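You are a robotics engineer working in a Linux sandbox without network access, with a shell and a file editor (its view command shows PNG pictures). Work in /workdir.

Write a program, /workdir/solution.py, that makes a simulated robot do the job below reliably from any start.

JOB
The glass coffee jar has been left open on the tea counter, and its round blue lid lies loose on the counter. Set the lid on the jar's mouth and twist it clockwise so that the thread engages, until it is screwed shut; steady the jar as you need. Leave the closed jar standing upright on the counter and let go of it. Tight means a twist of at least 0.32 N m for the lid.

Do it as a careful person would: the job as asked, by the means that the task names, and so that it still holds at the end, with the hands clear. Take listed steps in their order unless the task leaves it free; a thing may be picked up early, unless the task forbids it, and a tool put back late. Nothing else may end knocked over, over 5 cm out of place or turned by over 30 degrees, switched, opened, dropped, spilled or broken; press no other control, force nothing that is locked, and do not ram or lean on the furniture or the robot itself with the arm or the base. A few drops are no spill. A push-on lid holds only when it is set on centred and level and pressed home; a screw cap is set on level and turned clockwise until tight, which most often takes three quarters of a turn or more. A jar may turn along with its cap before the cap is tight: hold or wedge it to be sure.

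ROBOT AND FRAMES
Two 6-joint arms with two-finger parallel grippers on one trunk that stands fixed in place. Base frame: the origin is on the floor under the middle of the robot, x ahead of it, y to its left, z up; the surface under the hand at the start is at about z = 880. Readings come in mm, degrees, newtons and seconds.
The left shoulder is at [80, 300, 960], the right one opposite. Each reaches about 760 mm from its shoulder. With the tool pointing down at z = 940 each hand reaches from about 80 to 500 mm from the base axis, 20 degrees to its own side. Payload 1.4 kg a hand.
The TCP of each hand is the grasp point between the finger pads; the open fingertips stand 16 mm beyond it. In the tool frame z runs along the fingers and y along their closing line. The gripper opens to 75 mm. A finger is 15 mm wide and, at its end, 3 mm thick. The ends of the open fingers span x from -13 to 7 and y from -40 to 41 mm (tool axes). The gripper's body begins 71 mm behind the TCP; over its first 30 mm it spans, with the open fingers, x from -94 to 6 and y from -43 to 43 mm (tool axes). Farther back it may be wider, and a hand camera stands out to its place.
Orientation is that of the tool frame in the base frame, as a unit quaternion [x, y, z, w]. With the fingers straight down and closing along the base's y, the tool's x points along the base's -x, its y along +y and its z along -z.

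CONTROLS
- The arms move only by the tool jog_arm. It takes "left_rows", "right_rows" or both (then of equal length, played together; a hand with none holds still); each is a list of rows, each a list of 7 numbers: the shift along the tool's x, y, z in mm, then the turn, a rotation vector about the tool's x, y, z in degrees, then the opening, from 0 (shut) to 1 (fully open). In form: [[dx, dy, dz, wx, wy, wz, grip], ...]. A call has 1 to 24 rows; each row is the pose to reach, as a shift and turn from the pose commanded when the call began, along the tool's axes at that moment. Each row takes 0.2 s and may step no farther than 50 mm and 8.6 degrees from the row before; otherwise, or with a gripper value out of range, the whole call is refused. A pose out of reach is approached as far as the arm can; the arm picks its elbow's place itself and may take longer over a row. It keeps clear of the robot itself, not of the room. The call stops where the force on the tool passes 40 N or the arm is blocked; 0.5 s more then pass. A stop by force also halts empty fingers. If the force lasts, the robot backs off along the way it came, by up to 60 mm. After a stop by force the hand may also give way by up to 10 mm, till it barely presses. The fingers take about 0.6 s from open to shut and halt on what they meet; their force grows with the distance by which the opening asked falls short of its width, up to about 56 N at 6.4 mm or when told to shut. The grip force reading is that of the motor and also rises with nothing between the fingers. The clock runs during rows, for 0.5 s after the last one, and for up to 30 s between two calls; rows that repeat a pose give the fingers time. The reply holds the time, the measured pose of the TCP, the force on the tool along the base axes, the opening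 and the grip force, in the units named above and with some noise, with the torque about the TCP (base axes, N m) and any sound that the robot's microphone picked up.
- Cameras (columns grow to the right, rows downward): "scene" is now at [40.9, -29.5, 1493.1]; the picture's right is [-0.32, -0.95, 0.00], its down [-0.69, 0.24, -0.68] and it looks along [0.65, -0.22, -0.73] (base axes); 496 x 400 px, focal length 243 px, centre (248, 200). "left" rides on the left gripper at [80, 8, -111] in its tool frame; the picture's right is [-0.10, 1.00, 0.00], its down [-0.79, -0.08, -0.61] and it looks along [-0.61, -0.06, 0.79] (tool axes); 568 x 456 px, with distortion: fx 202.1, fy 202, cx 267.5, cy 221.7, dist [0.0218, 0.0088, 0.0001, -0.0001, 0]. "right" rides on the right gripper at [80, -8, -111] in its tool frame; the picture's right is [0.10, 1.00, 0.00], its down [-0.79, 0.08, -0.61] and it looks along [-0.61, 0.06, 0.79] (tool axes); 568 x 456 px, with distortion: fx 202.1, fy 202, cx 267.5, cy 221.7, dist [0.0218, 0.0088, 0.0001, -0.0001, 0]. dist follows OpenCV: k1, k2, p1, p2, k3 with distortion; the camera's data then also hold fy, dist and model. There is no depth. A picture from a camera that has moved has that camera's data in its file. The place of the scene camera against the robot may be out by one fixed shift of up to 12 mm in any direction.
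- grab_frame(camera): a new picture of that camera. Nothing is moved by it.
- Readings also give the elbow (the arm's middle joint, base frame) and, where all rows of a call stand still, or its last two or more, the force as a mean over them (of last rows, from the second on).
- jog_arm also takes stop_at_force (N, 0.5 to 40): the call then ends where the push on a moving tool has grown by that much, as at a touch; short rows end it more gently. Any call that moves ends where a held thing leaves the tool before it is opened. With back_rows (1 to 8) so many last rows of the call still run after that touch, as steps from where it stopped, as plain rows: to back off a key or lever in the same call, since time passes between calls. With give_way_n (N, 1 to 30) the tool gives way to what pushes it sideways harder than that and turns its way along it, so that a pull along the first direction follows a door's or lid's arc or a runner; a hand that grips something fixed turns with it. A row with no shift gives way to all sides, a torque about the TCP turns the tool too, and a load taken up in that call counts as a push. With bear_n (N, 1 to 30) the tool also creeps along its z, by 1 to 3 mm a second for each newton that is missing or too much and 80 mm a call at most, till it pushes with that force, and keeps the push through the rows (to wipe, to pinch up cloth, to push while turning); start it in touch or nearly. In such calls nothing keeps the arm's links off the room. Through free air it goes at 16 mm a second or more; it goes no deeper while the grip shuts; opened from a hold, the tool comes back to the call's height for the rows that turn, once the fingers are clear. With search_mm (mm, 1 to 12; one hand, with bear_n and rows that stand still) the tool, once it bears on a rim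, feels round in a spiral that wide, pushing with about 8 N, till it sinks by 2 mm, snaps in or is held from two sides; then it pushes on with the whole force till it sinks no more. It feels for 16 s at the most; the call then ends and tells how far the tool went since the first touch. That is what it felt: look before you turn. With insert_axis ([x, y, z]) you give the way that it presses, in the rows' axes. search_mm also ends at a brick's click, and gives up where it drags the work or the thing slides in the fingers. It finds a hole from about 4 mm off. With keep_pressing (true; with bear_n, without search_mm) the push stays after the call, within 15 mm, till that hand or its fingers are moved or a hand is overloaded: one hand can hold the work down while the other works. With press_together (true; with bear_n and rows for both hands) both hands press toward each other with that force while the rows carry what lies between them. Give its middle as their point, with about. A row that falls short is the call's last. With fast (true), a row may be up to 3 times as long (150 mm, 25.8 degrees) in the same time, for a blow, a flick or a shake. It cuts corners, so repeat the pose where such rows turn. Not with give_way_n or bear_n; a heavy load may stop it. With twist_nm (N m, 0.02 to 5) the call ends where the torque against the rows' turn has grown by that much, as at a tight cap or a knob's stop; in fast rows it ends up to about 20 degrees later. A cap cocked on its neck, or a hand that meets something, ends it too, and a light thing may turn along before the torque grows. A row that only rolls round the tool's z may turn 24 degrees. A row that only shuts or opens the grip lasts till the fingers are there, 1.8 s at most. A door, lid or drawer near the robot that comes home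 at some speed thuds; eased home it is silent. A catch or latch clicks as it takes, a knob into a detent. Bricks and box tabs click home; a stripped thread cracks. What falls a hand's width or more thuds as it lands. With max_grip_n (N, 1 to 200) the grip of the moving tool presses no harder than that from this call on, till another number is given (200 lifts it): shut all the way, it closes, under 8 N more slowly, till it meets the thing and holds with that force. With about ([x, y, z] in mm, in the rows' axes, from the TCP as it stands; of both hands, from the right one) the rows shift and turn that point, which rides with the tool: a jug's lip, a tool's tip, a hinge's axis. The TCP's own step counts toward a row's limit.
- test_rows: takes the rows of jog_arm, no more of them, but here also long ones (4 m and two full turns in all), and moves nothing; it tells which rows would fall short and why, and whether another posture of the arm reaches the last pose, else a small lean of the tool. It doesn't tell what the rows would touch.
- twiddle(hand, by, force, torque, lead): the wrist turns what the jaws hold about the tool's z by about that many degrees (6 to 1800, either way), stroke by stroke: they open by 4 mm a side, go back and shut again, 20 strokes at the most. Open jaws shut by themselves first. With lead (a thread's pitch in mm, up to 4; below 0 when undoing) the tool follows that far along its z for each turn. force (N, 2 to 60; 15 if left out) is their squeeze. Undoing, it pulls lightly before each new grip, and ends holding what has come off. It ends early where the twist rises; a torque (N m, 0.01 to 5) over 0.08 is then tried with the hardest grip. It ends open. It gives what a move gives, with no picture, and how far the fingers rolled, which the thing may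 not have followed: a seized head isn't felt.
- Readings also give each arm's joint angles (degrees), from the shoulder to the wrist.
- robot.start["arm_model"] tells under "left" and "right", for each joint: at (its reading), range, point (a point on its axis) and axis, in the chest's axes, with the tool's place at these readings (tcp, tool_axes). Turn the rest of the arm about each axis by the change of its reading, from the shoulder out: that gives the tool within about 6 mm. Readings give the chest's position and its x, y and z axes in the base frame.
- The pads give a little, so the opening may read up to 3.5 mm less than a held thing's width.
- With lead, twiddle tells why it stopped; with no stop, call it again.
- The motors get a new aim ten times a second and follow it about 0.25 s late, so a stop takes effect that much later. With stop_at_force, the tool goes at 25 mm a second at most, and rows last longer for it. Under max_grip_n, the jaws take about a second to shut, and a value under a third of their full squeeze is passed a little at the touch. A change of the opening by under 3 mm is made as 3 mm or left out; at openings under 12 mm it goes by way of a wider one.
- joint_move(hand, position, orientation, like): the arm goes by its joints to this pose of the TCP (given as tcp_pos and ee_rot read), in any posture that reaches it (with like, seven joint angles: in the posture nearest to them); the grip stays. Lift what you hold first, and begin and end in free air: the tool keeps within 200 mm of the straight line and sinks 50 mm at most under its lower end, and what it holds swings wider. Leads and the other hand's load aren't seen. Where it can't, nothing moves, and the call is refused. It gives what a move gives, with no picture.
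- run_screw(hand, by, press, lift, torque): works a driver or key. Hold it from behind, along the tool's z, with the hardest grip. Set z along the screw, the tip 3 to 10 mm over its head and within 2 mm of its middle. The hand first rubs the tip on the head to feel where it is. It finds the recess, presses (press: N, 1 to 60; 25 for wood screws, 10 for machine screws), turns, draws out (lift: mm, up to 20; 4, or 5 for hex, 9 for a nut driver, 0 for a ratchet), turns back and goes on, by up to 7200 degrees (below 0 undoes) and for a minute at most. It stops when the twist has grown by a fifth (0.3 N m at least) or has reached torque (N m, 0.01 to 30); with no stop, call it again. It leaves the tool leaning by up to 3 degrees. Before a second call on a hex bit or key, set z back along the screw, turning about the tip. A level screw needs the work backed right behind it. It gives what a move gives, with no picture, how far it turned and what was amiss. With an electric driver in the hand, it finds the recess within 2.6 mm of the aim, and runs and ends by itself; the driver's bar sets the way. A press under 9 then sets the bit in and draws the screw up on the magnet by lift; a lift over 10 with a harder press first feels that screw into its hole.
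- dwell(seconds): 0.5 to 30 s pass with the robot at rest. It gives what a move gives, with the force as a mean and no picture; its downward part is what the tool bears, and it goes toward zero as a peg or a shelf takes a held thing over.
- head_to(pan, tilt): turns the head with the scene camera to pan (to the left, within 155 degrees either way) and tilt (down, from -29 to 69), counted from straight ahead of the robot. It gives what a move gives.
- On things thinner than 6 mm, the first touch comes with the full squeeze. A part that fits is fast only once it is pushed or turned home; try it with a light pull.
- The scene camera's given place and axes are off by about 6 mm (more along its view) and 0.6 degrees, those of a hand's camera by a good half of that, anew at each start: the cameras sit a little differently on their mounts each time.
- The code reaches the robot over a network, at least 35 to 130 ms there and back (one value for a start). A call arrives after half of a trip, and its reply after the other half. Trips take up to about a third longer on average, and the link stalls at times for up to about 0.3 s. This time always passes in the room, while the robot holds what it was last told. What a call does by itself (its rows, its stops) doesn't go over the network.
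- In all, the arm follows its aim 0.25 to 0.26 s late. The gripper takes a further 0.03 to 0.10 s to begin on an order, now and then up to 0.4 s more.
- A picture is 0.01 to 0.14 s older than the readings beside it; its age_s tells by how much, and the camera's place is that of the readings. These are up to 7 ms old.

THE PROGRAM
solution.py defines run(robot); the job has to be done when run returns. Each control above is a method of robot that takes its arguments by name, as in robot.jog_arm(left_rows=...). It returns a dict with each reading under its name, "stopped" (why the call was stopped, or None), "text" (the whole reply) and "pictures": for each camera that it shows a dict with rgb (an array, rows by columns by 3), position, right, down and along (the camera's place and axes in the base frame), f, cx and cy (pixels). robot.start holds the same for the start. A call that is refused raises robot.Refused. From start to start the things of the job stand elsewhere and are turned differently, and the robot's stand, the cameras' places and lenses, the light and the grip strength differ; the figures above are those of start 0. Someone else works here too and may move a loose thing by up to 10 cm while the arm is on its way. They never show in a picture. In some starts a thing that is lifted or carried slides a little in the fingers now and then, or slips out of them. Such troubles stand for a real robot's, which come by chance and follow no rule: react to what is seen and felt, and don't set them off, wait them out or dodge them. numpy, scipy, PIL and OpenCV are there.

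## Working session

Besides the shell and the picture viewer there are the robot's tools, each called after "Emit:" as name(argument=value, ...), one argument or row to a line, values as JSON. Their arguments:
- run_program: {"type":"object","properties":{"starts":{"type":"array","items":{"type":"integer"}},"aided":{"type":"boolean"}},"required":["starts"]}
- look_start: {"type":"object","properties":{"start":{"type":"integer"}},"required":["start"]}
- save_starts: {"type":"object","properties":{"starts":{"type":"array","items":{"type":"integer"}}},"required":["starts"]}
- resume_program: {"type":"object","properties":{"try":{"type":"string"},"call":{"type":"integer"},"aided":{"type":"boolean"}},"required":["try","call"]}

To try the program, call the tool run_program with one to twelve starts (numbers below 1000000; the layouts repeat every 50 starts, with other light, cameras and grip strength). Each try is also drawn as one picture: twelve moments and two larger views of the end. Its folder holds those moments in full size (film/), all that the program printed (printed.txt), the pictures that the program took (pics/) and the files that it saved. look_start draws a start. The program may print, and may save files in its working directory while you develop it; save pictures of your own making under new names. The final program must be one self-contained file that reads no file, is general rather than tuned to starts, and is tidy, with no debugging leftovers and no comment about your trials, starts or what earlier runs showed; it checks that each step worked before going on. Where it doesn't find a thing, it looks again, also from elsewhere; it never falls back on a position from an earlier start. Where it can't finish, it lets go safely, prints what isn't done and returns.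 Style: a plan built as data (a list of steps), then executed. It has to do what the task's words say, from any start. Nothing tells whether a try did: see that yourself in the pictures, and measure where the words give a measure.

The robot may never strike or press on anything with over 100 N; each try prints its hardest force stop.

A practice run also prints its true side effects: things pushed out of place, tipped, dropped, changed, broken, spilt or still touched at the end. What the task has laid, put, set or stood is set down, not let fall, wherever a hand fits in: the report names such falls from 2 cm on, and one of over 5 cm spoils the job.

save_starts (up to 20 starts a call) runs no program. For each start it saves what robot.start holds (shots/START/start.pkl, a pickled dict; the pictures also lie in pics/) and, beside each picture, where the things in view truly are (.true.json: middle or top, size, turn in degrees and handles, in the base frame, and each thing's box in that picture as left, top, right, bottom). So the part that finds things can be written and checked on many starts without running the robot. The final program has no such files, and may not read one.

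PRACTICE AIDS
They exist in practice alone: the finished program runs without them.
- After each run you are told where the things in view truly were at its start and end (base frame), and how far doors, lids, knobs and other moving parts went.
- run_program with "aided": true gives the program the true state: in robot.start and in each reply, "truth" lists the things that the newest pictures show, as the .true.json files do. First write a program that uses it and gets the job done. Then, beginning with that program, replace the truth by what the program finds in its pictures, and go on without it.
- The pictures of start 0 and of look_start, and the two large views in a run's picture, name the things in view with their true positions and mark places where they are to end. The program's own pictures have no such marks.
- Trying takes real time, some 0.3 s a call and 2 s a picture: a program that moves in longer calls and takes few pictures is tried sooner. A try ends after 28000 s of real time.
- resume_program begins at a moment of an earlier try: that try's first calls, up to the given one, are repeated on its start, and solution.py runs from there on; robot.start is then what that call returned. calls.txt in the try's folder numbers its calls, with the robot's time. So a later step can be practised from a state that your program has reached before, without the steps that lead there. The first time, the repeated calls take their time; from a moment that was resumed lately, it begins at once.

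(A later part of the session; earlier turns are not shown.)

```bash
cd /workdir && cat p1.py
```

```text
"""Screw the blue lid onto the coffee jar."""
import cv2
import numpy as np
from scipy.spatial.transform import Rotation as Rot

UP = np.array([0.0, 0.0, 1.0])
FLAT = np.array([1.0, 1.0, 0.0])

# Sizes of the things, in mm.
COUNTER_Z = 880.0
COUNTER_THICKNESS = 38.0
LID_RADIUS, LID_HEIGHT = 32.5, 26.0
JAR_HEIGHT = 163.0
JAR_PROFILE = np.array([(0, 36), (3, 39), (7, 40), (32, 40), (43, 38.8), (52, 37), (62, 36), (72, 37), (82, 38.8),
                        (92, 40), (112, 40), (120, 37.5), (132, 30), (163, 30)], float)  # height, radius
COLLAR, RIM = (134.4, 30.7), (161.6, 28.8)  # height and radius of two rings on the neck that show dark
LABEL_SPAN = (13.0, 92.0)
GLASS_WALL = 1.6

# The robot: mm and degrees.
MAX_ROWS = 24
ARM_BASES = {"left": np.array([60.0, 300.0, 960.0]), "right": np.array([60.0, -300.0, 960.0])}
SHOULDER_OFFSET, UPPER_ARM, FOREARM, WRIST_LINK = 20.0, 264.0, 252.2, 74.0
WRIST_IN_TOOL = np.array([-44.0, 0.0, -166.3])
JOINT_LAG = np.array([0.22, 0.55, 0.35, 0.36, 0.25, 0.30])
JOINT_STIFFNESS = np.array([80.0, 80.0, 80.0, 10.0, 10.0, 10.0])
# A finger's outline near its tip, in tool axes, with y counted from its pad.
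FINGER_EDGE = np.array([(5.6, 7.3, -8), (5.6, 3.1, 16), (5.6, 0.3, 16), (-6, 0.3, 16), (-24.6, 0.3, -7)])
# A finger's cross-sections from tip to root: (z, lowest x, thickness).
FINGER_SECTIONS = [(16, -6, 3), (-7, -25, 7.5), (-27, -48, 19), (-45, -94, 35), (-60, -94, 35)]
# Boxes round the gripper's body: lowest and highest x, y, z.
BODY_BOXES = [((-94, 8), (-50, 50), (-85, -51)), ((-75, -13), (-31, 31), (-150, -80))]


def unit(v):
    return v / np.linalg.norm(v, axis=-1, keepdims=True)


def heading_vector(degrees):
    return np.array([np.cos(np.radians(degrees)), np.sin(np.radians(degrees)), 0.0])


def heading_of(v):
    return np.degrees(np.arctan2(v[1], v[0]))


def grid(*axes):
    return np.stack(np.meshgrid(*axes, indexing="ij"), -1).reshape(-1, len(axes))


def steps_within(reach, step):
    n = int(round(reach / step))
    return step * np.arange(-n, n + 1)


def ramp(value, low, high):
    return np.clip((value - low) / (high - low), 0, 1).astype(np.float32)


# ---------------------------------------------------------------- pictures

class View:
    """A picture with its camera, and how light and how blue each pixel is."""

    def __init__(self, picture):
        self.rgb = np.ascontiguousarray(picture["rgb"])
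        self.eye = np.array(picture["position"], float)
        self.axes = Rot.from_matrix(np.column_stack([picture[k] for k in ("right", "down", "along")])).as_matrix()
        self.focal = np.array([picture["f"], picture.get("fy", picture["f"])])
        self.centre = np.array([picture["cx"], picture["cy"]]) - 0.5
        self.dist = np.array(picture.get("dist", np.zeros(5)), float)
        self.hidden = np.zeros(self.rgb.shape[:2], np.float32)
        colour = cv2.GaussianBlur(self.rgb.astype(np.float32), (0, 0), 0.6)
        pixels = colour[::3, ::3].reshape(-1, 3)
        level = pixels.sum(1)
        pale = pixels[(level > np.percentile(level, 60)) & (np.ptp(pixels, axis=1) < 0.12 * level)]
        white = np.median(pale, axis=0) if len(pale) > 200 else np.full(3, np.percentile(level, 80) / 3)
        colour /= np.maximum(white, 1).astype(np.float32)
        self.light = colour.mean(2)
        self.blue = (colour[..., 2] - colour[..., 0]) / (colour[..., 2] + colour[..., 0] + 0.1)
        self.solid = np.maximum(1 - ramp(self.light, 0.25, 0.45), ramp(self.blue, 0.05, 0.25))
        self.colour = colour

    def _distort(self, xy):
        k1, k2, p1, p2, k3 = self.dist
        x, y = xy[..., 0], xy[..., 1]
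        r2 = x * x + y * y
        gain = 1 + r2 * (k1 + r2 * (k2 + r2 * k3))
        return np.stack([x * gain + 2 * p1 * x * y + p2 * (r2 + 2 * x * x),
                         y * gain + p1 * (r2 + 2 * y * y) + 2 * p2 * x * y], -1)

    def project(self, points):
        local = (points - self.eye) @ self.axes
        xy = np.clip(local[..., :2] / np.maximum(local[..., 2:], 1.0), -4, 4)
        return self._distort(xy) * self.focal + self.centre

    def rays(self, pixels):
        seen = (pixels - self.centre) / self.focal
        xy = seen.copy()
        for _ in range(12):
            xy += 0.8 * (seen - self._distort(xy))
        return unit(np.concatenate([xy, np.ones_like(xy[..., :1])], -1)) @ self.axes.T

    @staticmethod
    def sample(image, pixels, outside=0.0):
        flat = pixels.reshape(-1, 2).astype(np.float32)
        padded = np.concatenate([flat, np.zeros((-len(flat) % 1024, 2), np.float32)]).reshape(-1, 1024, 2)
        values = cv2.remap(image, padded, None, cv2.INTER_LINEAR, borderValue=outside)
        return values.reshape(-1, *image.shape[2:])[:len(flat)].reshape(pixels.shape[:-1] + image.shape[2:])

    def visible(self, pixels):
        return self.sample(self.hidden, pixels, outside=1.0) < 0.01


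def room_axes(view, yaws):
    """The room's axes as this view has them, from its straight lines; also their uncertainty in degrees."""
    grey = np.clip(view.light * 170, 0, 255).astype(np.uint8)
    found = cv2.createLineSegmentDetector(cv2.LSD_REFINE_STD, 0.9, 0.6, 1.0).detect(grey)[0]
    lines = np.zeros((0, 2, 2)) if found is None else found.reshape(-1, 2, 2).astype(float)
    length = np.linalg.norm(lines[:, 0] - lines[:, 1], axis=1)
    keep = length > 14
    if keep.sum() < 10:
        return np.eye(3), np.inf
    keep &= view.visible(lines.mean(1))
    rays, length = view.rays(lines[keep]), length[keep]
    normal, middle = unit(np.cross(rays[:, 0], rays[:, 1])), unit(rays.sum(1))

    def spread(axes):
        return np.sqrt(np.maximum(1 - (middle @ axes) ** 2, 0.02))

    tilts = steps_within(9, 1.5)
    options = Rot.from_euler("zxy", grid(yaws, tilts, tilts), degrees=True).as_matrix()
    misfit = np.abs(normal @ options / spread(options)).min(-1)
    axes = options[(np.exp(-0.5 * (misfit / 0.022) ** 2) @ length).argmax()]
    each = np.arange(len(length))
    for width in (0.03, 0.02, 0.015, 0.01, 0.01, 0.01):
        errors = normal @ axes / spread(axes)
        which = np.abs(errors).argmin(1)
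        error, sigma = errors[each, which], np.hypot(width, 0.3 / length)
        weight = np.minimum(length, 90) / 30 / (sigma * (1 + (error / sigma) ** 2)) ** 2
        slope = np.cross(axes.T[which], normal) / spread(axes)[each, which][:, None]
        information = slope.T @ (slope * weight[:, None]) + 100 * np.eye(3)
        axes = Rot.from_rotvec(-np.linalg.solve(information, slope.T @ (weight * error))).as_matrix() @ axes
    return axes, np.degrees(np.sqrt(np.diag(np.linalg.inv(information)).max()))


# ---------------------------------------------------------------- the counter, seen from the head

def jar_radius(height):
    return np.interp(height, *JAR_PROFILE.T)


def front_edge(view, room_yaw):
    """Distance of the counter's front edge from the base, along the room's depth; None if it isn't seen."""
    inward, along = heading_vector(room_yaw), heading_vector(room_yaw + 90)
    depths, sideways = np.arange(300.0, 700.0), np.arange(-260.0, 260.0, 4)
    points = depths[:, None, None] * inward + sideways[:, None] * along + (COUNTER_Z - COUNTER_THICKNESS) * UP
    wood = np.median(-view.sample(view.blue, view.project(points)), axis=1)
    rise = np.convolve(wood, np.r_[np.ones(10), 0, -np.ones(10)] / 10, "same")[12:-12]
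    return depths[12 + rise.argmax()] if rise.max() > 0.08 else None


def best_place(view, places, patches):
    """The place where a thing's patches (across, height, toward the eye; image; weight) match best, and its score."""
    toward = unit((view.eye - places) * FLAT)
    across = np.cross(UP, toward)
    score = 0.0
    for offsets, image, weight in patches:
        points = (places[:, None] + offsets[:, :1] * across[:, None] + offsets[:, 1:2] * UP
                  + offsets[:, 2:] * toward[:, None])
        score = score + weight * view.sample(image, view.project(points)).mean(1)
    return places[score.argmax()], score.max()


def ring(radius, height, angles):
    """Points round an upright axis; angle 0 faces the eye."""
    radius, height, angles = np.broadcast_arrays(radius, height, np.radians(angles))
    return np.stack([radius * np.sin(angles), height, radius * np.cos(angles)], -1).reshape(-1, 3)


def lid_patches(view):
    blue = ramp(view.blue, 0.0, 0.4)
    inside = np.vstack([ring(np.array([[12.0], [28.0]]), LID_HEIGHT, np.arange(0, 360, 30)),
                        ring(LID_RADIUS - 1, np.array([[5.0], [16.0]]), np.arange(-60, 61, 20))])
    outside = np.vstack([ring(LID_RADIUS + 6, 0.0, np.arange(-90, 91, 20)),
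                         ring(LID_RADIUS + 6, LID_HEIGHT + 3, np.arange(90, 271, 20))])
    return [(inside, blue, 1.0), (outside, blue, -0.5), (outside, 1 - ramp(view.light, 0.15, 0.3), -0.5)]


def jar_patches(view):
    dark = 1 - ramp(view.light, 0.2, 0.45)
    wood = ramp(-view.blue, 0.05, 0.2) * (1 - dark)
    label = np.maximum(ramp(view.blue, 0.05, 0.25), ramp(view.light, 0.45, 0.7) * (1 - wood))
    angles = np.arange(-60, 61, 15)
    heights = np.arange(22.0, 75.0, 10)[:, None]
    coffee = np.vstack([ring(37.0, np.array([[93.0], [101.0], [109.0]]), angles), ring(37.0, 9.0, angles)])
    sides = np.arange(5.0, 115.0, 10)[:, None]
    outside = np.vstack([ring(jar_radius(sides) + 7, sides, np.array([-90, 90])), ring(44.0, 0.0, angles)])
    return [(coffee, dark, 0.6), (ring(jar_radius(heights), heights, angles), label, 0.4),
            (outside, np.maximum(dark, ramp(view.blue, 0.05, 0.25)), -0.6)]


def search_counter(view, patches, places):
    """Where on the counter, among and around the places, the patches match best; and the score."""
    place, _ = best_place(view, places, patches)
    return best_place(view, place + grid(steps_within(7, 1), steps_within(7, 1), [0.0]), patches)
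```

```bash
cd /workdir && cat p2.py
```

```text
# ---------------------------------------------------------------- outlines, seen from a hand

# Kinds of edge: darker inside, bluer inside, either of these, or a thin dark line.
DARK, BLUE, ANY, LINE = range(4)


def round_outline(eye, foot, axis, sides, ends, rings=()):
    """Outline points of a round thing, with outward steps and the kind of edge that each should show.

    sides: rows of (height, radius, slope of the radius, kind); ends: (height, radius, way along the axis, kind);
    rings: (height, radius, angles to either side of the eye's direction).
    """
    eye_height = (eye - foot) @ axis
    toward = eye - foot - eye_height * axis
    distance = np.linalg.norm(toward)
    toward, across = toward / distance, np.cross(axis, toward) / distance

    def flank(side):
        height, radius, slope, kind = sides.T
        cosine = np.clip((radius + slope * (eye_height - height)) / distance, -0.9, 0.9)
        radial = np.outer(cosine, toward) + np.outer(side * np.sqrt(1 - cosine ** 2), across)
        return foot + radius[:, None] * radial + np.outer(height, axis), unit(radial - np.outer(slope, axis)), kind

    def arc(height, radius, way, kind, angles):
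        radial = np.outer(np.cos(np.radians(angles)), toward) + np.outer(np.sin(np.radians(angles)), across)
        points = foot + radius * radial + height * axis
        normal = unit(np.cross(np.cross(axis, radial), points - eye))
        return points, normal * np.where(way * normal @ axis < 0, -1, 1)[:, None], np.full(len(angles), kind)

    near, far = np.linspace(-58, 58, 15), np.linspace(110, 250, 15)
    parts = [flank(-1), flank(1)]
    parts += [arc(height, radius, way, kind, near if (eye_height - height) * way < 0 else far)
              for height, radius, way, kind in ends]
    parts += [arc(height, radius, 1, LINE, np.r_[-angles, angles]) for height, radius, angles in rings]
    return tuple(np.concatenate(column) for column in zip(*parts))


def lid_outline(eye, foot, axis=UP):
    sides = np.array([(height, LID_RADIUS, 0, BLUE) for height in np.arange(4.0, 23.0, 2)])
    return round_outline(eye, foot, axis, sides, [(0.0, LID_RADIUS, -1, BLUE), (LID_HEIGHT - 0.3, LID_RADIUS - 0.7, 1, BLUE)])


def jar_outline(eye, foot):
    heights = np.r_[np.arange(8.0, 92.0, 4), np.arange(94.0, 114.0, 3), np.arange(142.0, 161.0, 3)]
    inset = np.select([heights > COLLAR[0], (heights > LABEL_SPAN[0]) & (heights < LABEL_SPAN[1])], [0.0, 0.4], 1.0)
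    sides = np.column_stack([heights, jar_radius(heights) - GLASS_WALL * inset,
                             (jar_radius(heights + 2) - jar_radius(heights - 2)) / 4, np.where(inset == 0.4, ANY, DARK)])
    rings = [(*COLLAR, np.arange(42, 100, 4)), (*RIM, np.arange(25, 150, 10))]
    return round_outline(eye, foot, UP, sides, [(2.5, 36.5, -1, DARK)], rings)


def finger_outline(eye, tcp, turn, gap):
    """The edges of both fingers near their tips."""
    points, outward = [], []
    for side in (-1, 1):
        corners = tcp + turn.apply((FINGER_EDGE + [0, gap / 2, 0]) * [1, side, 1])
        for a, b, count in zip(corners, corners[1:], (10, 2, 6, 10)):
            normal = unit(np.cross(b - a, a - eye))
            points.append(a + np.outer((np.arange(count) + 0.5) / count, b - a))
            outward.append(np.tile(normal * np.sign(normal @ (a + b - 2 * corners.mean(0))), (count, 1)))
    points = np.vstack(points)
    return points, np.vstack(outward), np.full(len(points), DARK)


def edge_strength(view, inner, outer, kinds):
    """From 0 to 1: how well each pair of pixels looks like the two sides of its edge."""
    inside, between, outside = (np.log(view.sample(view.light, pixels) + 0.04)
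                                for pixels in (inner, (inner + outer) / 2, outer))
    darker, line = (outside - inside) / 0.7, (np.minimum(inside, outside) - between) / 0.35
    bluer = (view.sample(view.blue, inner) - view.sample(view.blue, outer)) / 0.3
    strength = np.select([kinds == DARK, kinds == BLUE, kinds == LINE], [darker, bluer, line], np.maximum(darker, bluer))
    return np.clip(strength, 0, 1) * (view.visible(inner) & view.visible(outer))


def slide_outline(view, outline, place, reach):
    """The place within reach (across, up, toward the eye) at which the outline lies best on edges."""
    for step, span in ((2.5, np.array(reach)), (0.8, np.full(3, 2.4) * [1, 1, 2])):
        toward = unit(view.eye - place)
        across = unit(np.cross(UP, toward)) if abs(toward[2]) < 0.95 else view.axes[:, 0]
        shifts = grid(*map(steps_within, span, (step, step, 2 * step))) @ [across, np.cross(toward, across), toward]
        points, outward, kinds = outline(place)
        moved, margin = points + shifts[:, None], (1.2 + 0.5 * step) * outward
        strength = edge_strength(view, view.project(moved - margin), view.project(moved + margin), kinds)
        beyond = view.project(moved + 6 * outward)
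        strength -= 0.4 * view.sample(view.solid, beyond) * view.visible(beyond) * (kinds != LINE)
        place = place + shifts[strength.mean(1).argmax()]
    return place


def edge_offsets(view, points, outward, kinds, window):
    """For outline points: pixel, normal, how far outward the real edge lies, and its strength."""
    pixels = view.project(points)
    normals = unit(view.project(points + outward) - pixels)
    run = steps_within(window + 1.0, 0.25)
    colours = view.sample(view.colour, pixels[:, None] + run[:, None] * normals[:, None])
    change = colours[:, -4:].mean(1) - colours[:, :4].mean(1)
    change[(kinds == DARK) | (kinds == LINE)], change[kinds == BLUE] = (1, 1, 1), (1, 0, -1)
    profile = np.einsum("ntc,nc->nt", colours, change)
    before, middle, after = profile[:, :-6], profile[:, 3:-3], profile[:, 6:]
    rise = np.maximum(np.where(kinds[:, None] == LINE, before + after - 2 * middle, after - before), 1e-6) ** 4
    run = run[3:-3]
    rise *= np.abs(run - run[rise.argmax(1)][:, None]) < 1.3
    offsets = rise @ run / rise.sum(1)
    edges = pixels + offsets[:, None] * normals
    strength = edge_strength(view, edges - 2 * normals, edges + 2 * normals, kinds)
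    return pixels, normals, offsets, strength * (np.abs(offsets) < window - 0.3)


def fit_outline(view, outline, guess, leeway):
    """Adjust the outline's parameters to the picture's edges.

    Returns them, their uncertainty, and the share of the outline that was found.
    """
    values = np.array(guess, float)
    for window, width in ((3.0, 1.5), (3.0, 1.0), (2.5, 0.7), (2.0, 0.6), (2.0, 0.6)):
        pixels, normals, offsets, strength = edge_offsets(view, *outline(values), window)
        slopes = np.column_stack([((view.project(outline(values + 0.01 * change)[0]) - pixels) * normals).sum(1) / 0.01
                                  for change in np.eye(len(values))])
        slopes[np.abs(slopes).max(1) > 20] = 0
        weight = strength ** 2 / (1 + (offsets / width) ** 2)
        information = slopes.T @ (slopes * weight[:, None]) + np.diag(leeway ** -2.0)
        values += np.linalg.solve(information, slopes.T @ (weight * offsets) + (guess - values) / leeway ** 2)
    return values, np.sqrt(np.diag(np.linalg.inv(information))), np.mean((strength > 0.4) & (np.abs(offsets) < 1.2))


def find_outline(view, outline, guess, reach):
    place = slide_outline(view, outline, guess, reach)
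    return fit_outline(view, outline, place, np.full(3, 10.0))


def hide_gripper(view, tcp, turn, gap, fingers=True):
    """Mark the pixels that the camera's own gripper covers."""
    blocks = [grid(*box) for box in BODY_BOXES]
    for side in (-1, 1) if fingers else ():
        sections = [grid([x, 6], [side * gap / 2, side * (gap / 2 + thick)], [z]) for z, x, thick in FINGER_SECTIONS]
        blocks += [np.vstack(pair) for pair in zip(sections, sections[1:])]
    mask = np.zeros(view.hidden.shape, np.uint8)
    for block in blocks:
        cv2.fillConvexPoly(mask, cv2.convexHull(np.round(view.project(tcp + turn.apply(block))).astype(np.int32)), 1)
    view.hidden = cv2.dilate(mask, np.ones((5, 5), np.uint8)).astype(np.float32)
```

```bash
cd /workdir && cat p3.py
```

```text
# ---------------------------------------------------------------- the hands

class Trouble(Exception):
    """A step did not work."""


def tool_turn(heading, lean):
    """Fingers along this heading, leaning up from straight down by this much, closing line level."""
    return Rot.from_euler("ZY", [heading, 180 - lean], degrees=True)


def joint_angles(side, place, turn):
    """The six joint angles for a tool pose, each from its neutral place, and the reach that is left over."""
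    wrist = place + turn.apply(WRIST_IN_TOOL) - ARM_BASES[side]
    swing = np.arctan2(wrist[1], wrist[0])
    pitch, yaw, roll = (Rot.from_euler("z", -swing) * turn * Rot.from_euler("y", -np.pi / 2)).as_euler("YZX")
    out = np.hypot(*wrist[:2]) - SHOULDER_OFFSET - WRIST_LINK * np.cos(pitch)
    up = wrist[2] + WRIST_LINK * np.sin(pitch)
    span = np.hypot(out, up)
    elbow = np.arccos(np.clip((span ** 2 - UPPER_ARM ** 2 - FOREARM ** 2) / (2 * UPPER_ARM * FOREARM), -1, 1))
    shoulder = np.arctan2(out, up) - np.arctan2(FOREARM * np.sin(elbow), UPPER_ARM + FOREARM * np.cos(elbow))
    nod = pitch - shoulder - elbow + np.radians(76.2)
    return np.degrees([swing, shoulder, elbow, nod, yaw, roll]), UPPER_ARM + FOREARM - span


def tool_pose(side, angles):
    """The tool's place and turn at these joint angles."""
    swing, shoulder, elbow, nod, yaw, roll = np.radians(angles)
    pitch = shoulder + elbow + nod - np.radians(76.2)
    out = SHOULDER_OFFSET + UPPER_ARM * np.sin(shoulder) + FOREARM * np.sin(shoulder + elbow) + WRIST_LINK * np.cos(pitch)
    up = UPPER_ARM * np.cos(shoulder) + FOREARM * np.cos(shoulder + elbow) - WRIST_LINK * np.sin(pitch)
    turn = Rot.from_euler("z", swing) * Rot.from_euler("YZX", [pitch, yaw, roll]) * Rot.from_euler("y", np.pi / 2)
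    return ARM_BASES[side] + [out * np.cos(swing), out * np.sin(swing), up] - turn.apply(WRIST_IN_TOOL), turn


def joint_torques(side, angles, force, moment):
    """The joint torques (N m) that make the tool exert this force (N) and moment (N m)."""
    place, turn = tool_pose(side, angles)
    moved = [tool_pose(side, angles + np.degrees(1e-4) * joint) for joint in np.eye(6)]
    return np.array([(p - place) @ force / 1000 + (t * turn.inv()).as_rotvec() @ moment for p, t in moved]) / 1e-4


def within_reach(side, place, turn, spare=8.0):
    angles, left_over = joint_angles(side, place, turn)
    return left_over > spare and np.all(np.abs(angles[2:]) < [155, 83, 83, 112])


class Hand:
    """One arm. It keeps the commanded pose, and how the hand and its camera truly stand against the readings."""

    def __init__(self, robot, side, readings):
        self.robot, self.side, self.readings = robot, side, readings
        self.aim, self.aim_turn, self.opening = self.place, self.read_turn, 1.0
        self.skew = Rot.identity()
        first = View(robot.start["pictures"][side])
        self.mount = self.read_turn.inv().apply(first.eye - self.place)
        self.mount_turn = self.read_turn.inv() * Rot.from_matrix(first.axes)
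        self.true_mount = None
        self.find_mount(first)

    def reading(self, name):
        return np.array(self.readings[f"{self.side}_{name}"], float)

    @property
    def place(self):
        return self.reading("tcp_pos")

    @property
    def read_turn(self):
        return Rot.from_quat(self.reading("ee_rot"))

    @property
    def turn(self):
        return self.read_turn * self.skew

    @property
    def gap(self):
        return float(self.reading("finger_gap"))

    def find_mount(self, view):
        """Learn where the camera truly sits, from where it sees its own fingertips."""
        turn = Rot.from_matrix(view.axes) * self.mount_turn.inv()
        tcp, _, share = find_outline(view, lambda at: finger_outline(view.eye, at, turn, self.gap),
                                     view.eye - turn.apply(self.mount), (13, 13, 20))
        if share > 0.75:
            self.true_mount = turn.inv().apply(view.eye - tcp)

    def look(self, room_yaw, mask_fingers=True):
        """A picture from this hand, with the camera's pose put right by the fingertips and the room's lines."""
        view = View(self.robot.grab_frame(camera=self.side)["pictures"][self.side])
        if self.true_mount is None:
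            self.find_mount(view)
        mount = self.mount if self.true_mount is None else self.true_mount
        read_turn = Rot.from_matrix(view.axes) * self.mount_turn.inv()
        tcp = view.eye - read_turn.apply(self.mount)
        self.readings.update({f"{self.side}_tcp_pos": tcp, f"{self.side}_ee_rot": read_turn.as_quat()})

        def stand(fingers):
            view.axes, view.eye = (self.turn * self.mount_turn).as_matrix(), tcp + self.turn.apply(mount)
            hide_gripper(view, tcp, self.turn, self.gap, fingers)

        stand(True)
        seen_axes, doubt = room_axes(view, room_yaw + steps_within(9, 1.5))
        skew = read_turn.inv() * Rot.from_euler("z", room_yaw, degrees=True) * Rot.from_matrix(seen_axes.T) * self.turn
        if doubt < 0.45 and np.degrees(skew.magnitude()) < 12:
            self.skew = skew
        stand(mask_fingers)
        return view

    def play(self, poses, **options):
        """Run through commanded poses (place, turn), one a row. Returns why it was stopped, if it was."""
        for first in range(0, len(poses), MAX_ROWS):
            part, back = poses[first:first + MAX_ROWS], self.aim_turn.inv()
            rows = [[*map(float, back.apply(place - self.aim)), *map(float, (back * turn).as_rotvec(degrees=True)),
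                     self.opening] for place, turn in part]
            self.readings.update(self.robot.jog_arm(**{f"{self.side}_rows": rows}, **options))
            if self.readings["stopped"]:
                self.aim, self.aim_turn = self.place, self.read_turn
                return self.readings["stopped"]
            self.aim, self.aim_turn = part[-1]
        return None

    def command(self, place, read_turn, step):
        """Move the command along a straight line, by step mm a row at the most."""
        rotation = (read_turn * self.aim_turn.inv()).as_rotvec(degrees=True)
        count = 1 + int(max(np.linalg.norm(place - self.aim) / step, np.linalg.norm(rotation) / min(6.0, step / 2)))
        stopped = self.play([(self.aim + share * (place - self.aim),
                              Rot.from_rotvec(share * rotation, degrees=True) * self.aim_turn)
                             for share in np.arange(1, count + 1) / count])
        if stopped:
            raise Trouble(f"the {self.side} hand was stopped: {stopped}")

    def travel(self, place, turn=None, step=25.0):
        """Go straight to a place and a true orientation, to within what the soft joints lag."""
        self.command(place, self.read_turn if turn is None else turn * self.skew.inv(), step)

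    def nudge(self, place, turn, step=6.0, loaded=False):
        """One move toward a pose, with each joint commanded beyond it by as much as it is going to lag."""
        goal = turn * self.skew.inv()
        wanted, now, aimed = (joint_angles(self.side, *pose)[0] for pose in (
            (place, goal), (self.place, self.read_turn), (self.aim, self.aim_turn)))
        way = np.sign(wanted - now) * (np.abs(wanted - now) > 0.04)
        lag = aimed - now if loaded else way * np.clip(way * (aimed - now), JOINT_LAG, 2.5 * JOINT_LAG)
        rates = np.column_stack([joint_angles(self.side, place + d[:3], Rot.from_rotvec(d[3:], degrees=True) * goal)[0]
                                 - wanted for d in 0.05 * np.eye(6)]) / 0.05
        lead = np.linalg.lstsq(rates, lag, rcond=1e-3)[0]
        self.command(place + lead[:3], Rot.from_rotvec(lead[3:], degrees=True) * goal, step)

    def follow(self, poses, push=0.0, **options):
        """Run through true poses, one a row, commanding each joint beyond them by its lag and for a push downward."""
        last = joint_angles(self.side, self.place, self.read_turn)[0]
        way = np.clip((joint_angles(self.side, self.aim, self.aim_turn)[0] - last) / JOINT_LAG, -1, 1)
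        commands = []
        for (place, turn), force in zip(poses, np.broadcast_to(push, len(poses))):
            angles = joint_angles(self.side, place, turn * self.skew.inv())[0]
            way = np.clip(way + (angles - last) / 0.05, -1, 1)
            strain = np.degrees(joint_torques(self.side, angles, -force * UP, np.zeros(3)) / JOINT_STIFFNESS)
            commands.append(tool_pose(self.side, angles + way * JOINT_LAG + strain))
            last = angles
        return self.play(commands, **options)

    def misses(self, place, turn):
        """How far the hand is from a pose: in mm, and in degrees."""
        return np.linalg.norm(place - self.place), np.degrees((turn * self.turn.inv()).magnitude())

    def settle(self, place, turn, within=1.2, step=6.0, loaded=False, tries=6):
        for _ in range(tries):
            distance, angle = self.misses(place, turn)
            if distance < within and angle < 0.7 * within:
                return True
            self.nudge(place, turn, step, loaded)
        return False

    def grip(self, opening, force=200):
        self.opening = opening
        self.play([(self.aim, self.aim_turn)] * 2, max_grip_n=force)
```

```bash
cd /workdir && cat p4.py && cat dev.py
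```

```text
# ---------------------------------------------------------------- the job

PARKED = {"left": np.array([330.0, 330.0, 1060.0]), "right": np.array([330.0, -330.0, 1060.0])}
NECK_LEAN, NECK_GRIP_HEIGHT = 62.0, 152.0
WAIST_GRIP_HEIGHT, WAIST_GRIP_DEPTH, WAIST_HEADING = 56.0, 8.0, 25.0
LID_LEAN, LID_GRIP_HEIGHT, LID_GRIP_DEPTH = 52.0, 18.5, 4.0
SPOT_FROM_EDGE, SPOT_FROM_LEFT_ARM = 58.0, 545.0
ROOM_FOR_LID = 150.0


class Job:
    def __init__(self, robot):
        self.robot, self.readings = robot, dict(robot.start)
        self.left, self.right = (Hand(robot, side, self.readings) for side in ("left", "right"))
        self.room_yaw = self.edge = self.lid = self.jar = None

    def on_counter(self, depth, sideways):
        return (np.multiply.outer(self.edge + depth, heading_vector(self.room_yaw))
                + np.multiply.outer(sideways, heading_vector(self.room_yaw + 90)) + COUNTER_Z * UP)

    def park(self, hand):
        hand.travel(PARKED[hand.side], tool_turn(0, 45))

    def clear_the_view(self):
        for hand in (self.left, self.right):
            hand.travel(hand.place + [-50, 0, 60])
            self.park(hand)

    def survey(self):
        self.readings.update(self.robot.head_to(pan=-3, tilt=50))
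        view = View(self.robot.grab_frame(camera="scene")["pictures"]["scene"])
        axes, _ = room_axes(view, steps_within(30, 1.5))
        self.room_yaw = heading_of(axes[:, 0])
        view.axes = Rot.from_euler("z", self.room_yaw, degrees=True).as_matrix() @ axes.T @ view.axes
        self.edge = front_edge(view, self.room_yaw)
        places = self.on_counter(*grid(np.arange(20, 330, 6), np.arange(-420, 400, 6)).T)
        self.lid, _ = search_counter(view, lid_patches(view), places)
        self.jar, _ = search_counter(view, jar_patches(view), places)
        spots = self.on_counter(SPOT_FROM_EDGE, np.arange(-20.0, 80.0))
        self.spot = spots[np.abs(np.linalg.norm(spots - ARM_BASES["left"], axis=1) - SPOT_FROM_LEFT_ARM).argmin()]

    def see(self, hand, outline, guess, reach, least):
        view = hand.look(self.room_yaw)
        place, _, share = find_outline(view, lambda at: outline(view.eye, at), guess, reach)
        if share < least:
            raise Trouble(f"the {hand.side} hand does not see it")
        return place

    def approach(self, hand, outline, foot, heading, lean, stations, least):
        """Go through stations (back from the thing, above its foot), looking anew at each."""
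        turn, ahead = tool_turn(heading, lean), heading_vector(heading)
        hand.travel(foot - stations[0][0] * ahead + stations[0][1] * UP, turn)
        foot = self.see(hand, outline, foot, (32, 25, 40), least)
        for back, height in stations[1:]:
            hand.settle(foot - back * ahead + height * UP, turn, step=10.0)
            foot = self.see(hand, outline, foot, (8, 8, 10), least)
        return foot

    def grip_neck(self):
        hand = self.right
        heading = heading_of(self.jar - ARM_BASES["right"])
        self.neck_turn = tool_turn(heading, NECK_LEAN)
        foot = self.approach(hand, jar_outline, self.jar, heading, NECK_LEAN,
                             [(100, NECK_GRIP_HEIGHT), (55, NECK_GRIP_HEIGHT)], 0.35)
        hand.settle(foot + NECK_GRIP_HEIGHT * UP, self.neck_turn, within=1.5)
        hand.grip(0.0)
        self.jar_to_hand = hand.place - self.jar

    def carry_jar(self, goal):
        hand, end = self.right, goal + self.jar_to_hand
        start = hand.place
        hand.settle(start + 12 * UP, self.neck_turn, within=3.0, loaded=True, tries=10)
        count = 1 + int(np.linalg.norm(end - start) / 50)
        first, last = heading_of(self.neck_turn.apply(UP)), heading_of(end - ARM_BASES["right"])
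        for share in np.arange(1, count + 1) / count:
            self.neck_turn = tool_turn(first + share * (last - first), NECK_LEAN)
            hand.nudge(start + share * (end - start) + 12 * UP, self.neck_turn, 10.0, loaded=True)
        hand.settle(end + 8 * UP, self.neck_turn, within=3.0, loaded=True)
        hand.travel(end - 2 * UP, self.neck_turn, step=4.0)
        self.jar = goal

    def make_room_for_lid(self):
        apart = (self.lid - self.jar) @ heading_vector(self.room_yaw + 90)
        if apart < ROOM_FOR_LID:
            self.carry_jar(self.on_counter(SPOT_FROM_EDGE, self.lid @ heading_vector(self.room_yaw + 90) - ROOM_FOR_LID))

    def pick_lid(self):
        hand = self.left
        heading = heading_of(self.lid - ARM_BASES["left"])
        turn = tool_turn(heading, LID_LEAN)
        hand.travel(self.lid - 90 * heading_vector(heading) + 110 * UP, turn)
        foot = self.approach(hand, lid_outline, self.lid, heading, LID_LEAN,
                             [(70, 70), (30, 45), (LID_GRIP_DEPTH, LID_GRIP_HEIGHT)], 0.5)
        hand.settle(foot - LID_GRIP_DEPTH * heading_vector(heading) + LID_GRIP_HEIGHT * UP, turn)
        hand.grip(0.0)
        hand.travel(hand.place + 40 * UP - 25 * heading_vector(heading), turn, step=10.0)
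        hand.travel(self.spot + [0, 190, 80], tool_turn(-10, LID_LEAN), step=15.0)

    def bring_jar(self):
        hand = self.right
        self.carry_jar(self.spot)
        hand.grip(1.0)
        self.jar_by_right = hand.place - NECK_GRIP_HEIGHT * UP
        hand.travel(hand.place - 100 * unit(self.neck_turn.apply(UP) * FLAT), self.neck_turn, step=12.0)

    def face_waist(self):
        hand, heading = self.right, self.room_yaw + WAIST_HEADING
        hand.travel(self.jar_by_right - 100 * heading_vector(heading) + NECK_GRIP_HEIGHT * UP, tool_turn(heading, 90))
        self.jar_by_right = self.approach(hand, jar_outline, self.jar_by_right, heading, 90,
                                          [(100, 125), (90, WAIST_GRIP_HEIGHT)], 0.3)

    def hover_lid(self):
        hand = self.left
        self.lid_heading = heading_of(self.spot - ARM_BASES["left"])
        turn, ahead = tool_turn(self.lid_heading, LID_LEAN), heading_vector(self.lid_heading)
        above = (JAR_HEIGHT + LID_GRIP_HEIGHT + 22) * UP
        hand.travel(self.spot - 70 * ahead + [0, 70, 0] + above, turn, step=15.0)
        hand.travel(self.spot - 50 * ahead + above, turn, step=15.0)
        self.jar_by_left = self.see(hand, jar_outline, self.spot, (32, 25, 40), 0.3)
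        hand.settle(self.jar_by_left - LID_GRIP_DEPTH * ahead + (JAR_HEIGHT + LID_GRIP_HEIGHT + 8) * UP, turn)
        self.jar_by_left = self.see(hand, jar_outline, self.jar_by_left, (8, 8, 10), 0.3)


PLAN = [Job.clear_the_view, Job.survey, Job.grip_neck, Job.make_room_for_lid, Job.pick_lid, Job.bring_jar,
        Job.face_waist, Job.hover_lid]


def run(robot):
    job = Job(robot)
    for step in PLAN:
        step(job)


# ======== development harness
import pickle, os, traceback
np.set_printoptions(precision=1, suppress=True, linewidth=200)
DEV = dict(calls=0, log=[], moves=[], truth={}, step='', verbose=False)
class Spy:
    def __init__(s, robot):
        s._r = robot; s.start = robot.start; s.Refused = robot.Refused
        for t in robot.start.get('truth') or []:
            if t['name'] in ('lid', 'coffee jar'): DEV['truth'][t['name']] = t
    def __getattr__(s, name):
        def f(**kw):
            r = getattr(s._r, name)(**kw); DEV['calls'] += 1
            if r.get('truth'):
                for t in r['truth']:
                    if t['name'] in ('lid', 'coffee jar'): DEV['truth'][t['name']] = t
            if r.get('stopped'): print('   STOP', name, r['stopped'])
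            extra = [l for l in r['text'].split('\n') if l and not l.startswith(('time_s', 'left', 'right', 'chest', 'head', 'taken'))]
            if extra and name != 'test_rows': print('   TEXT', extra)
            if name == 'grab_frame': DEV['pic'] = r['pictures'][kw['camera']]
            elif DEV['verbose'] and name == 'jog_arm':
                h = 'left' if 'left_rows' in kw else 'right'
                print('   jog', DEV['calls'], h, len(kw[h + '_rows']), r[h + '_tcp_pos'], 'F', r[h + '_force'], 'M', r[h + '_moment'], r[h + '_finger_gap'], tr())
            return r
        return f
def tr():
    return ' '.join('%s %s y%d t%s' % (k[-3:], [int(x) for x in t['centre']], t['yaw'], t['tilt']) for k, t in DEV['truth'].items())
_look = Hand.look
def look(self, *a, **k):
    v = _look(self, *a, **k)
    DEV['log'].append(dict(step=DEV['step'], call=DEV['calls'], side=self.side, pic=DEV['pic'], eye=v.eye, axes=v.axes, tcp=self.place, turn=self.turn.as_quat(),
                           gap=self.gap, truth=dict(DEV['truth']), fits=[]))
    return v
Hand.look = look
_play = Hand.play
def play(self, poses, **k):
    r = _play(self, poses, **k)
    DEV['moves'].append(dict(side=self.side, call=DEV['calls'], step=DEV['step'], aim=self.aim, aim_turn=self.aim_turn.as_quat(), skew=self.skew.as_quat(),
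        rd={k: v for k, v in self.readings.items() if k not in ('pictures', 'truth', 'text')}, truth=dict(DEV['truth'])))
    return r
Hand.play = play
_fit = fit_outline
def fit_outline(view, outline, guess, leeway):
    r = _fit(view, outline, guess, leeway)
    if DEV['log'] and np.array_equal(view.eye, DEV['log'][-1]['eye']):
        e = DEV['log'][-1]; px, n, o, w = edge_offsets(view, *outline(r[0]), 2.0)
        e['fits'].append(dict(values=r[0], sd=r[1], share=r[2], px=px, o=o, w=w))
        print('   fit', len(DEV['log']) - 1, e['side'], len(px), r[0], 'sd', r[1], 'q %.2f' % r[2], 'tcp', e['tcp'], tr())
    return r
def save(job, name):
    st = {k: v for k, v in job.__dict__.items() if k not in ('robot', 'left', 'right', 'readings')}
    hands = {h: {k: v for k, v in getattr(job, h).__dict__.items() if k not in ('robot', 'readings')} for h in ('left', 'right')}
    pickle.dump((st, hands, {k: v for k, v in job.readings.items() if k != 'pictures'}, DEV['calls']), open(f'state_{name}.pkl', 'wb'))
def restore(robot, path):
    st, hands, rd, DEV['calls'] = pickle.load(open(path, 'rb'))
    job = Job.__new__(Job); job.__dict__.update(st); job.robot = robot; job.readings = rd
    for h in hands:
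        o = Hand.__new__(Hand); o.__dict__.update(hands[h]); o.robot = robot; o.readings = rd; setattr(job, h, o)
    return job
def traced(step):
    def f(job, *a, **k):
        DEV['step'] = step.__name__
        print('STEP', step.__name__)
        r = step(job, *a, **k)
        print('  done call', DEV['calls'], 't', job.readings['time_s'], 'gaps', job.left.gap, job.right.gap, tr())
        save(job, step.__name__)
        return r
    f.__name__ = step.__name__; f.__doc__ = step.__doc__
    return f
def dev_run(robot, body):
    try: body(Spy(robot))
    except Exception: traceback.print_exc(file=__import__('sys').stdout)
    pickle.dump(DEV['log'], open('log.pkl', 'wb')); pickle.dump(DEV['moves'], open('moves.pkl', 'wb'))
def T(n): return np.array(DEV['truth'][n]['centre'])
```

```bash
cd /workdir && cat x3.py x12.py x13.py; cat showlog.py cal.py mont.py; ls runs runs/018*
```

```text
def body(robot):
    job=Job(robot)
    for s in PLAN:
        DEV['verbose']=s.__name__ in('bring_jar',)
        traced(s)(job)
    job.right.look(job.room_yaw);robot.grab_frame(camera='scene')
def run(robot): dev_run(robot,body)
def T(n): return np.array(DEV['truth'][n]['centre'])
def body(robot):
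    job=restore(robot,'/workdir/runs/008_start0/state_aligned.pkl')
    r,l=job.right,job.left
    h=job.lid_heading; turn=tool_turn(h,LID_LEAN); a=heading_vector(h); s=heading_vector(h+90)
    held=turn.inv().apply(4*a-18.5*UP)
    rim=T('coffee jar')*FLAT+1043*UP+(l.place+l.turn.apply(held)-(T('lid')-13*UP))
    def pose(fwd,side,up,tilt):
        t=tool_turn(h,LID_LEAN+tilt); return rim+fwd*a+side*s+up*UP-t.apply(held),t
    def path(p,q,n): return [pose(*(np.array(p)+(np.array(q)-p)*k/n)) for k in range(1,n+1)]
    def rep(tag):
        d=T('lid')-T('coffee jar'); b=l.place+l.turn.apply(held)-rim
        print(tag,'truth fwd %.1f side %.1f z %d tilt %d | read fwd %.1f side %.1f up %.1f lean %.1f'%(d@a,d@s,T('lid')[2],DEV['truth']['lid']['tilt'],b@a,b@s,b[2],np.degrees(np.arccos(-l.turn.apply(UP)[2]))-LID_LEAN),'jar',T('coffee jar'),DEV['truth']['coffee jar']['tilt'],job.readings['left_force'],job.readings['right_finger_gap'],DEV['calls'])
    for ef,es in ((0,0),(0,3),(-2,-3)):
        print('TRIAL',ef,es)
        A=(-5+ef,es,12,9);B=(-5+ef,es,0,9);C=(2+ef,es,-4,9);D=(1+ef,es,-6,0)
        l.settle(*pose(*A)); rep('hover')
        l.follow(path(A,B,6)); rep('down')
        l.follow([pose(*B)]*3,push=[0.5,1,1]); rep('press')
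        l.follow(path(B,C,6),push=1.); rep('fwd')
        l.follow(path(C,D,8),push=1.); rep('level')
        l.follow([pose(*D)]*3,push=2.); rep('press2')
        l.follow([pose(*D)]*3,push=3.); rep('press3')
        l.look(job.room_yaw); save(job,'in%d%d'%(ef,es))
        l.follow(path(D,(0,0,20,0),10)); rep('out')
def run(robot): dev_run(robot,body)
def body(robot):
    job=restore(robot,'/workdir/runs/017_start0/state_in00.pkl')
    r,l=job.right,job.left
    h=job.lid_heading; c=l.place+4*heading_vector(h)
    def pose(hh,dz=0): return c-4*heading_vector(hh)+dz*UP,tool_turn(hh,LID_LEAN)
    def rep(tag):
        rd=job.readings; hh=heading_of(l.turn.apply(UP))
        print(tag,'h %.1f'%hh,'lagh %.1f'%(heading_of((l.aim_turn*l.skew).apply(UP))-hh),'c',l.place+4*heading_vector(hh)-c,'M',rd['left_moment'][2],rd['right_moment'][2],'gaps',l.gap,r.gap,'rh %.1f'%heading_of(r.turn.apply(UP)),tr(),DEV['calls'])
    for stroke in range(6):
        for hh in np.arange(h,-60,-12.):
            l.follow([pose(hh-k*4) for k in (1,2,3)]+[pose(hh-12)],push=2.); rep('tw')
        h=hh-12
        l.follow([pose(h)]*2); l.grip(1.0); rep('open')
        l.follow([pose(x) for x in np.linspace(h,-2,12)]); h=-2; rep('back')
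        l.grip(0.0); rep('shut'); save(job,'s%d'%stroke)
    l.look(job.room_yaw)
def run(robot): dev_run(robot,body)
import sys,pickle,cv2,numpy as np
# showlog.py run out cols scale idx...   (draws fits; hand pictures flipped)
run,out,cols,sc=sys.argv[1],sys.argv[2],int(sys.argv[3]),float(sys.argv[4])
log=pickle.load(open(f'runs/{run}/log.pkl','rb'))
idx=[int(a) for a in sys.argv[5:]] or range(len(log))
ims=[]
for i in idx:
    e=log[i]; im=cv2.resize(np.ascontiguousarray(e['pic']['rgb'][...,::-1]),None,fx=sc,fy=sc,interpolation=cv2.INTER_CUBIC if sc>1 else cv2.INTER_AREA)
    for f in e['fits']:
        for p,o,w in zip(f['px'],f['o'],f['w']):
            cv2.circle(im,(int((p[0]+.5)*sc),int((p[1]+.5)*sc)),1,(0,255,0) if w>.4 and abs(o)<1.2 else (0,0,255),-1)
    im=im[::-1,::-1].copy()
    cv2.putText(im,f"{i} {e['side']} {e['step']}",(3,14),0,0.5,(0,255,255),1); ims.append(im)
H,W=ims[0].shape[:2]; rows=(len(ims)+cols-1)//cols
m=np.zeros((rows*H,cols*W,3),np.uint8)
for k,i in enumerate(ims): m[k//cols*H:k//cols*H+H,k%cols*W:k%cols*W+W]=i
cv2.imwrite(out,m)
from lib import *
import pickle
np.set_printoptions(precision=1,suppress=True,linewidth=200)
def load(run): return pickle.load(open(f'/workdir/runs/{run}/log.pkl','rb'))
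def view_of(e,fingers=True):
    v=View(e['pic']); v.eye=e['eye']; v.axes=e['axes']; hide_gripper(v,e['tcp'],Rot.from_quat(e['turn']),e['gap'],fingers); return v
def rectify(v,foot,R=50,h0=-8,h1=195,s=4,marks=True):
    t=(v.eye-foot)*FLAT; d=np.linalg.norm(t); t/=d; a=np.cross(UP,t)
    r,h=np.meshgrid(np.arange(-R,R,1/s),np.arange(h1,h0,-1/s))
    c=np.abs(r)/d
    P=foot+(np.abs(r)*c)[...,None]*t+(r*np.sqrt(1-c*c))[...,None]*a+h[...,None]*UP
    px=v.project(P).astype(np.float32)
    im=cv2.remap(np.ascontiguousarray(v.rgb[...,::-1]),px,None,cv2.INTER_CUBIC)
    im=(255*(im/255.)**0.75).astype(np.uint8)
    if marks:
        for hh in np.arange(0,164,5.):
            for sg in(-1,1): cv2.circle(im,(int((R+sg*jar_radius(hh))*s),int((h1-hh)*s)),1,(0,0,255) if hh%20 else (0,255,0),-1)
    return im
def held_lid(e):
    v=view_of(e,False); t=Rot.from_quat(e['turn']); a=unit(t.apply(UP)*FLAT)
    held=tool_turn(0,52).inv().apply([4,0,-18.5]); ax=t.apply(tool_turn(0,52).inv().apply(UP))
    p,sd,q=find_outline(v,lambda at: lid_outline(v.eye,at,ax),e['tcp']+t.apply(held),(6,6,10))
    return p,ax,q,(tool_turn(0,52)*t.inv()).apply(p-e['tcp'])
import sys,cv2,numpy as np
# mont.py out cols scale files...
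out=sys.argv[1];cols=int(sys.argv[2]);sc=float(sys.argv[3]);ims=[]
for f in sys.argv[4:]:
    im=cv2.imread(f)
    if ('left' in f or 'right' in f) and 'my/' not in f: im=im[::-1,::-1].copy()
    im=cv2.resize(im,None,fx=sc,fy=sc,interpolation=cv2.INTER_CUBIC if sc>1 else cv2.INTER_AREA)
    cv2.putText(im,f.split('/')[-1][:-4],(3,14),0,0.5,(0,255,255),1)
    ims.append(im)
H=max(i.shape[0] for i in ims);W=max(i.shape[1] for i in ims)
rows=(len(ims)+cols-1)//cols
m=np.zeros((rows*H,cols*W,3),np.uint8)
for k,i in enumerate(ims): m[k//cols*H:k//cols*H+i.shape[0],k%cols*W:k%cols*W+i.shape[1]]=i
cv2.imwrite(out,m)
runs:
003_start0
004_start2
005_start13
005_start16
005_start3
005_start33
006_start13
006_start3
007_start0
008_start0
009_start0
010_start0
011_start0
012_start0
013_start0
014_start0
015_start0
016_start0
017_start0
018_start0

runs/018_start0:
calls.txt
film.png
log.pkl
moves.pkl
printed.txt
solution.py
state_s0.pkl
state_s1.pkl
state_s2.pkl
state_s3.pkl
state_s4.pkl
```

```bash
cd /workdir && cat x7.py x8.py x9.py t16.py t14.py | head -220
```

```text
def T(n): return np.array(DEV['truth'][n]['centre'])
def body(robot):
    job=restore(robot,'/workdir/runs/008_start0/state_aligned.pkl')
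    r,l=job.right,job.left
    h0=job.lid_heading
    c=l.place+LID_GRIP_DEPTH*heading_vector(h0)+25*UP
    def rep(tag):
        hh=heading_of(l.turn.apply(UP))
        o=T('lid')-(l.place+4*heading_vector(hh)-19*UP)
        t=DEV['truth']['lid']
        print(tag,'h %.1f'%hh,'off',o,'dyaw %.1f'%(t['yaw']-hh),'tilt',t['tilt'],'tcp',l.place,'J',np.array(job.readings['left_joint angles']))
    def go(h,p,step=6.):
        l.travel(p-4*heading_vector(h),tool_turn(h,LID_LEAN),step=step)
    l.travel(l.place+25*UP); rep('up')
    base=l.skew
    for h in list(range(-35,-86,-5))+list(range(-80,1,10))+[-40,-80,-40,0,-30]:
        go(h,c); rep('tw')
    for y in (10,20,30,20,10,0,-10,-20,-10,0,60,0,-40,0):
        go(-30,c+[0,y,0],step=20.); rep('y%d'%y)
def run(robot): dev_run(robot,body)
def T(n): return np.array(DEV['truth'][n]['centre'])
def body(robot):
    job=restore(robot,'/workdir/runs/008_start0/state_aligned.pkl')
    r,l=job.right,job.left
    def rep(tag):
        hh=heading_of(l.turn.apply(UP))
        o=T('lid')-(l.place+4*heading_vector(hh)-19*UP)
        t=DEV['truth']['lid']
        print(tag,'h %.1f'%hh,'off',o,'dyaw %.1f'%(t['yaw']-hh),'t',t['tilt'],'tcp',l.place,'J',np.array(job.readings['left_joint angles']),'spare %.0f'%joint_angles('left',l.place,l.read_turn)[1],'F',job.readings['left_force'],'C',job.readings['chest position'],job.readings['chest axes'][0],job.readings['right_tcp_pos'])
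    l.travel(l.place+25*UP); rep('up')
    l.travel(l.place+[-40,150,0],tool_turn(-10,52))
    for z in (1090,960):
        rs=[d for d in range(480,700,6) if within_reach('left',ARM_BASES['left']*FLAT+d*heading_vector(-10)+z*UP,tool_turn(-10,52)*l.skew.inv(),3)]
        for d in [480,520,560]+rs[-12:]+rs[-14::2][::-1]:
            l.travel(ARM_BASES['left']*FLAT+d*heading_vector(-10)+z*UP,tool_turn(-10,52),step=12.); rep('r%d'%d)
def run(robot): dev_run(robot,body)
def T(n): return np.array(DEV['truth'][n]['centre'])
def body(robot):
    job=restore(robot,'/workdir/runs/008_start0/state_aligned.pkl')
    r,l=job.right,job.left
    c=l.place+LID_GRIP_DEPTH*heading_vector(job.lid_heading)
    h=-5; turn=tool_turn(h,LID_LEAN)
    l.settle(c-4*heading_vector(h),turn)
    for k in range(2):
        l.look(job.room_yaw)
        d=(T('coffee jar')-T('lid'))*FLAT
        l.settle(l.place+d,turn,within=0.8)
    DEV['verbose']=True
    p=l.place
    for k in range(1,4):
        l.nudge(p-4*k*UP,turn,step=3.0,loaded=k>1)
    l.play([(l.aim-k*3*UP,l.aim_turn) for k in range(1,6)])
    print('aim-place',l.aim-l.place)
    c=l.place+LID_GRIP_DEPTH*heading_vector(h)
    a0,t0=l.aim,l.aim_turn
    for k in range(1,11):
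        poses=[]
        for d in (5*k-2.5,5*k):
            R=Rot.from_euler('z',-d,degrees=True); poses.append((R.apply(p-c)*FLAT+c+a0-p+(p-c)*UP,R*t0))
        l.play(poses)
        print('      ',job.readings['right_finger_gap'],job.readings['right_moment'],heading_of(l.turn.apply(UP)))
    l.look(job.room_yaw)
    save(job,'tw'); print('tw',DEV['calls'])
def run(robot): dev_run(robot,body)
from cal import *
import time
rng=np.random.default_rng(0)
for run,i in (('007_start0',7),('007_start0',8),('008_start0',5),('008_start0',6),('008_start0',7),('008_start0',8),('013_start0',0),('013_start0',1),('010_start0',0)):
    e=load(run)[i]; p,ax,q,rel=held_lid(e)
    T=e['truth']; foot=p+13*ax+np.array(T['coffee jar']['centre'])*FLAT+880*UP-T['lid']['centre']
    v=view_of(e); t=unit((foot-v.eye)*FLAT); B=np.array([t,np.cross(UP,t),UP]); out=[]
    for k in range(3):
        t0=time.time(); r,sd,q=find_outline(v,lambda at: jar_outline(v.eye,at),foot+rng.normal(size=3)*8,(32,25,40)); out+= [B@(r-foot),'%.2f'%q]
    print(run,i,*out,sd,'%.1fs'%(time.time()-t0))
for run,idx in (('007_start0',(0,1,5,6,9)),('008_start0',(0,1,2,3)),('009_start0',(10,12,14))):
  for i in idx:
    e=load(run)[i]; foot=np.array(e['truth']['coffee jar']['centre'])*FLAT+892*UP-2.6*heading_vector(18)+heading_vector(108)
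    v=view_of(e); t=unit((foot-v.eye)*FLAT); B=np.array([t,np.cross(UP,t),UP]); out=[]
    for k in range(3):
        r,sd,q=find_outline(v,lambda at: jar_outline(v.eye,at),foot+rng.normal(size=3)*8,(32,25,40)); out+= [B@(r-foot),'%.2f'%q]
    print(run,i,*out,sd)
from cal import *
import json,glob
rows=[]
for s in range(40):
    T={}
    for f in glob.glob(f'shots/{s}/pics/*.true.json'):
        j=json.load(open(f))
        for t in (j if isinstance(j,list) else j.get('things',[])): T[t['name']]=t
    lid=np.array(T['lid']['centre']);jar=np.array(T['coffee jar']['centre'])
    def spare(side,p,z,lean,dep):
        h=heading_of(p-ARM_BASES[side]); return joint_angles(side,p*FLAT+z*UP-dep*heading_vector(h),tool_turn(h,lean))[1]
    mugs=min(np.linalg.norm((np.array(t['centre'])-lid)[:2]) for n,t in T.items() if n not in('lid','coffee jar') and 'drawer' not in n)
    print(s,lid[:2],jar[:2],'dl %.0f'%np.linalg.norm((lid-ARM_BASES['left'])[:2]),'spare lid %.0f %.0f'%(spare('left',lid,899,52,4),spare('left',lid,899,55,8)),'(right %.0f)'%spare('right',lid,899,52,4),'jar %.0f %.0f'%(spare('right',jar,1032,62,0),spare('right',jar,1032,80,0)),'%.0f'%mugs)
```

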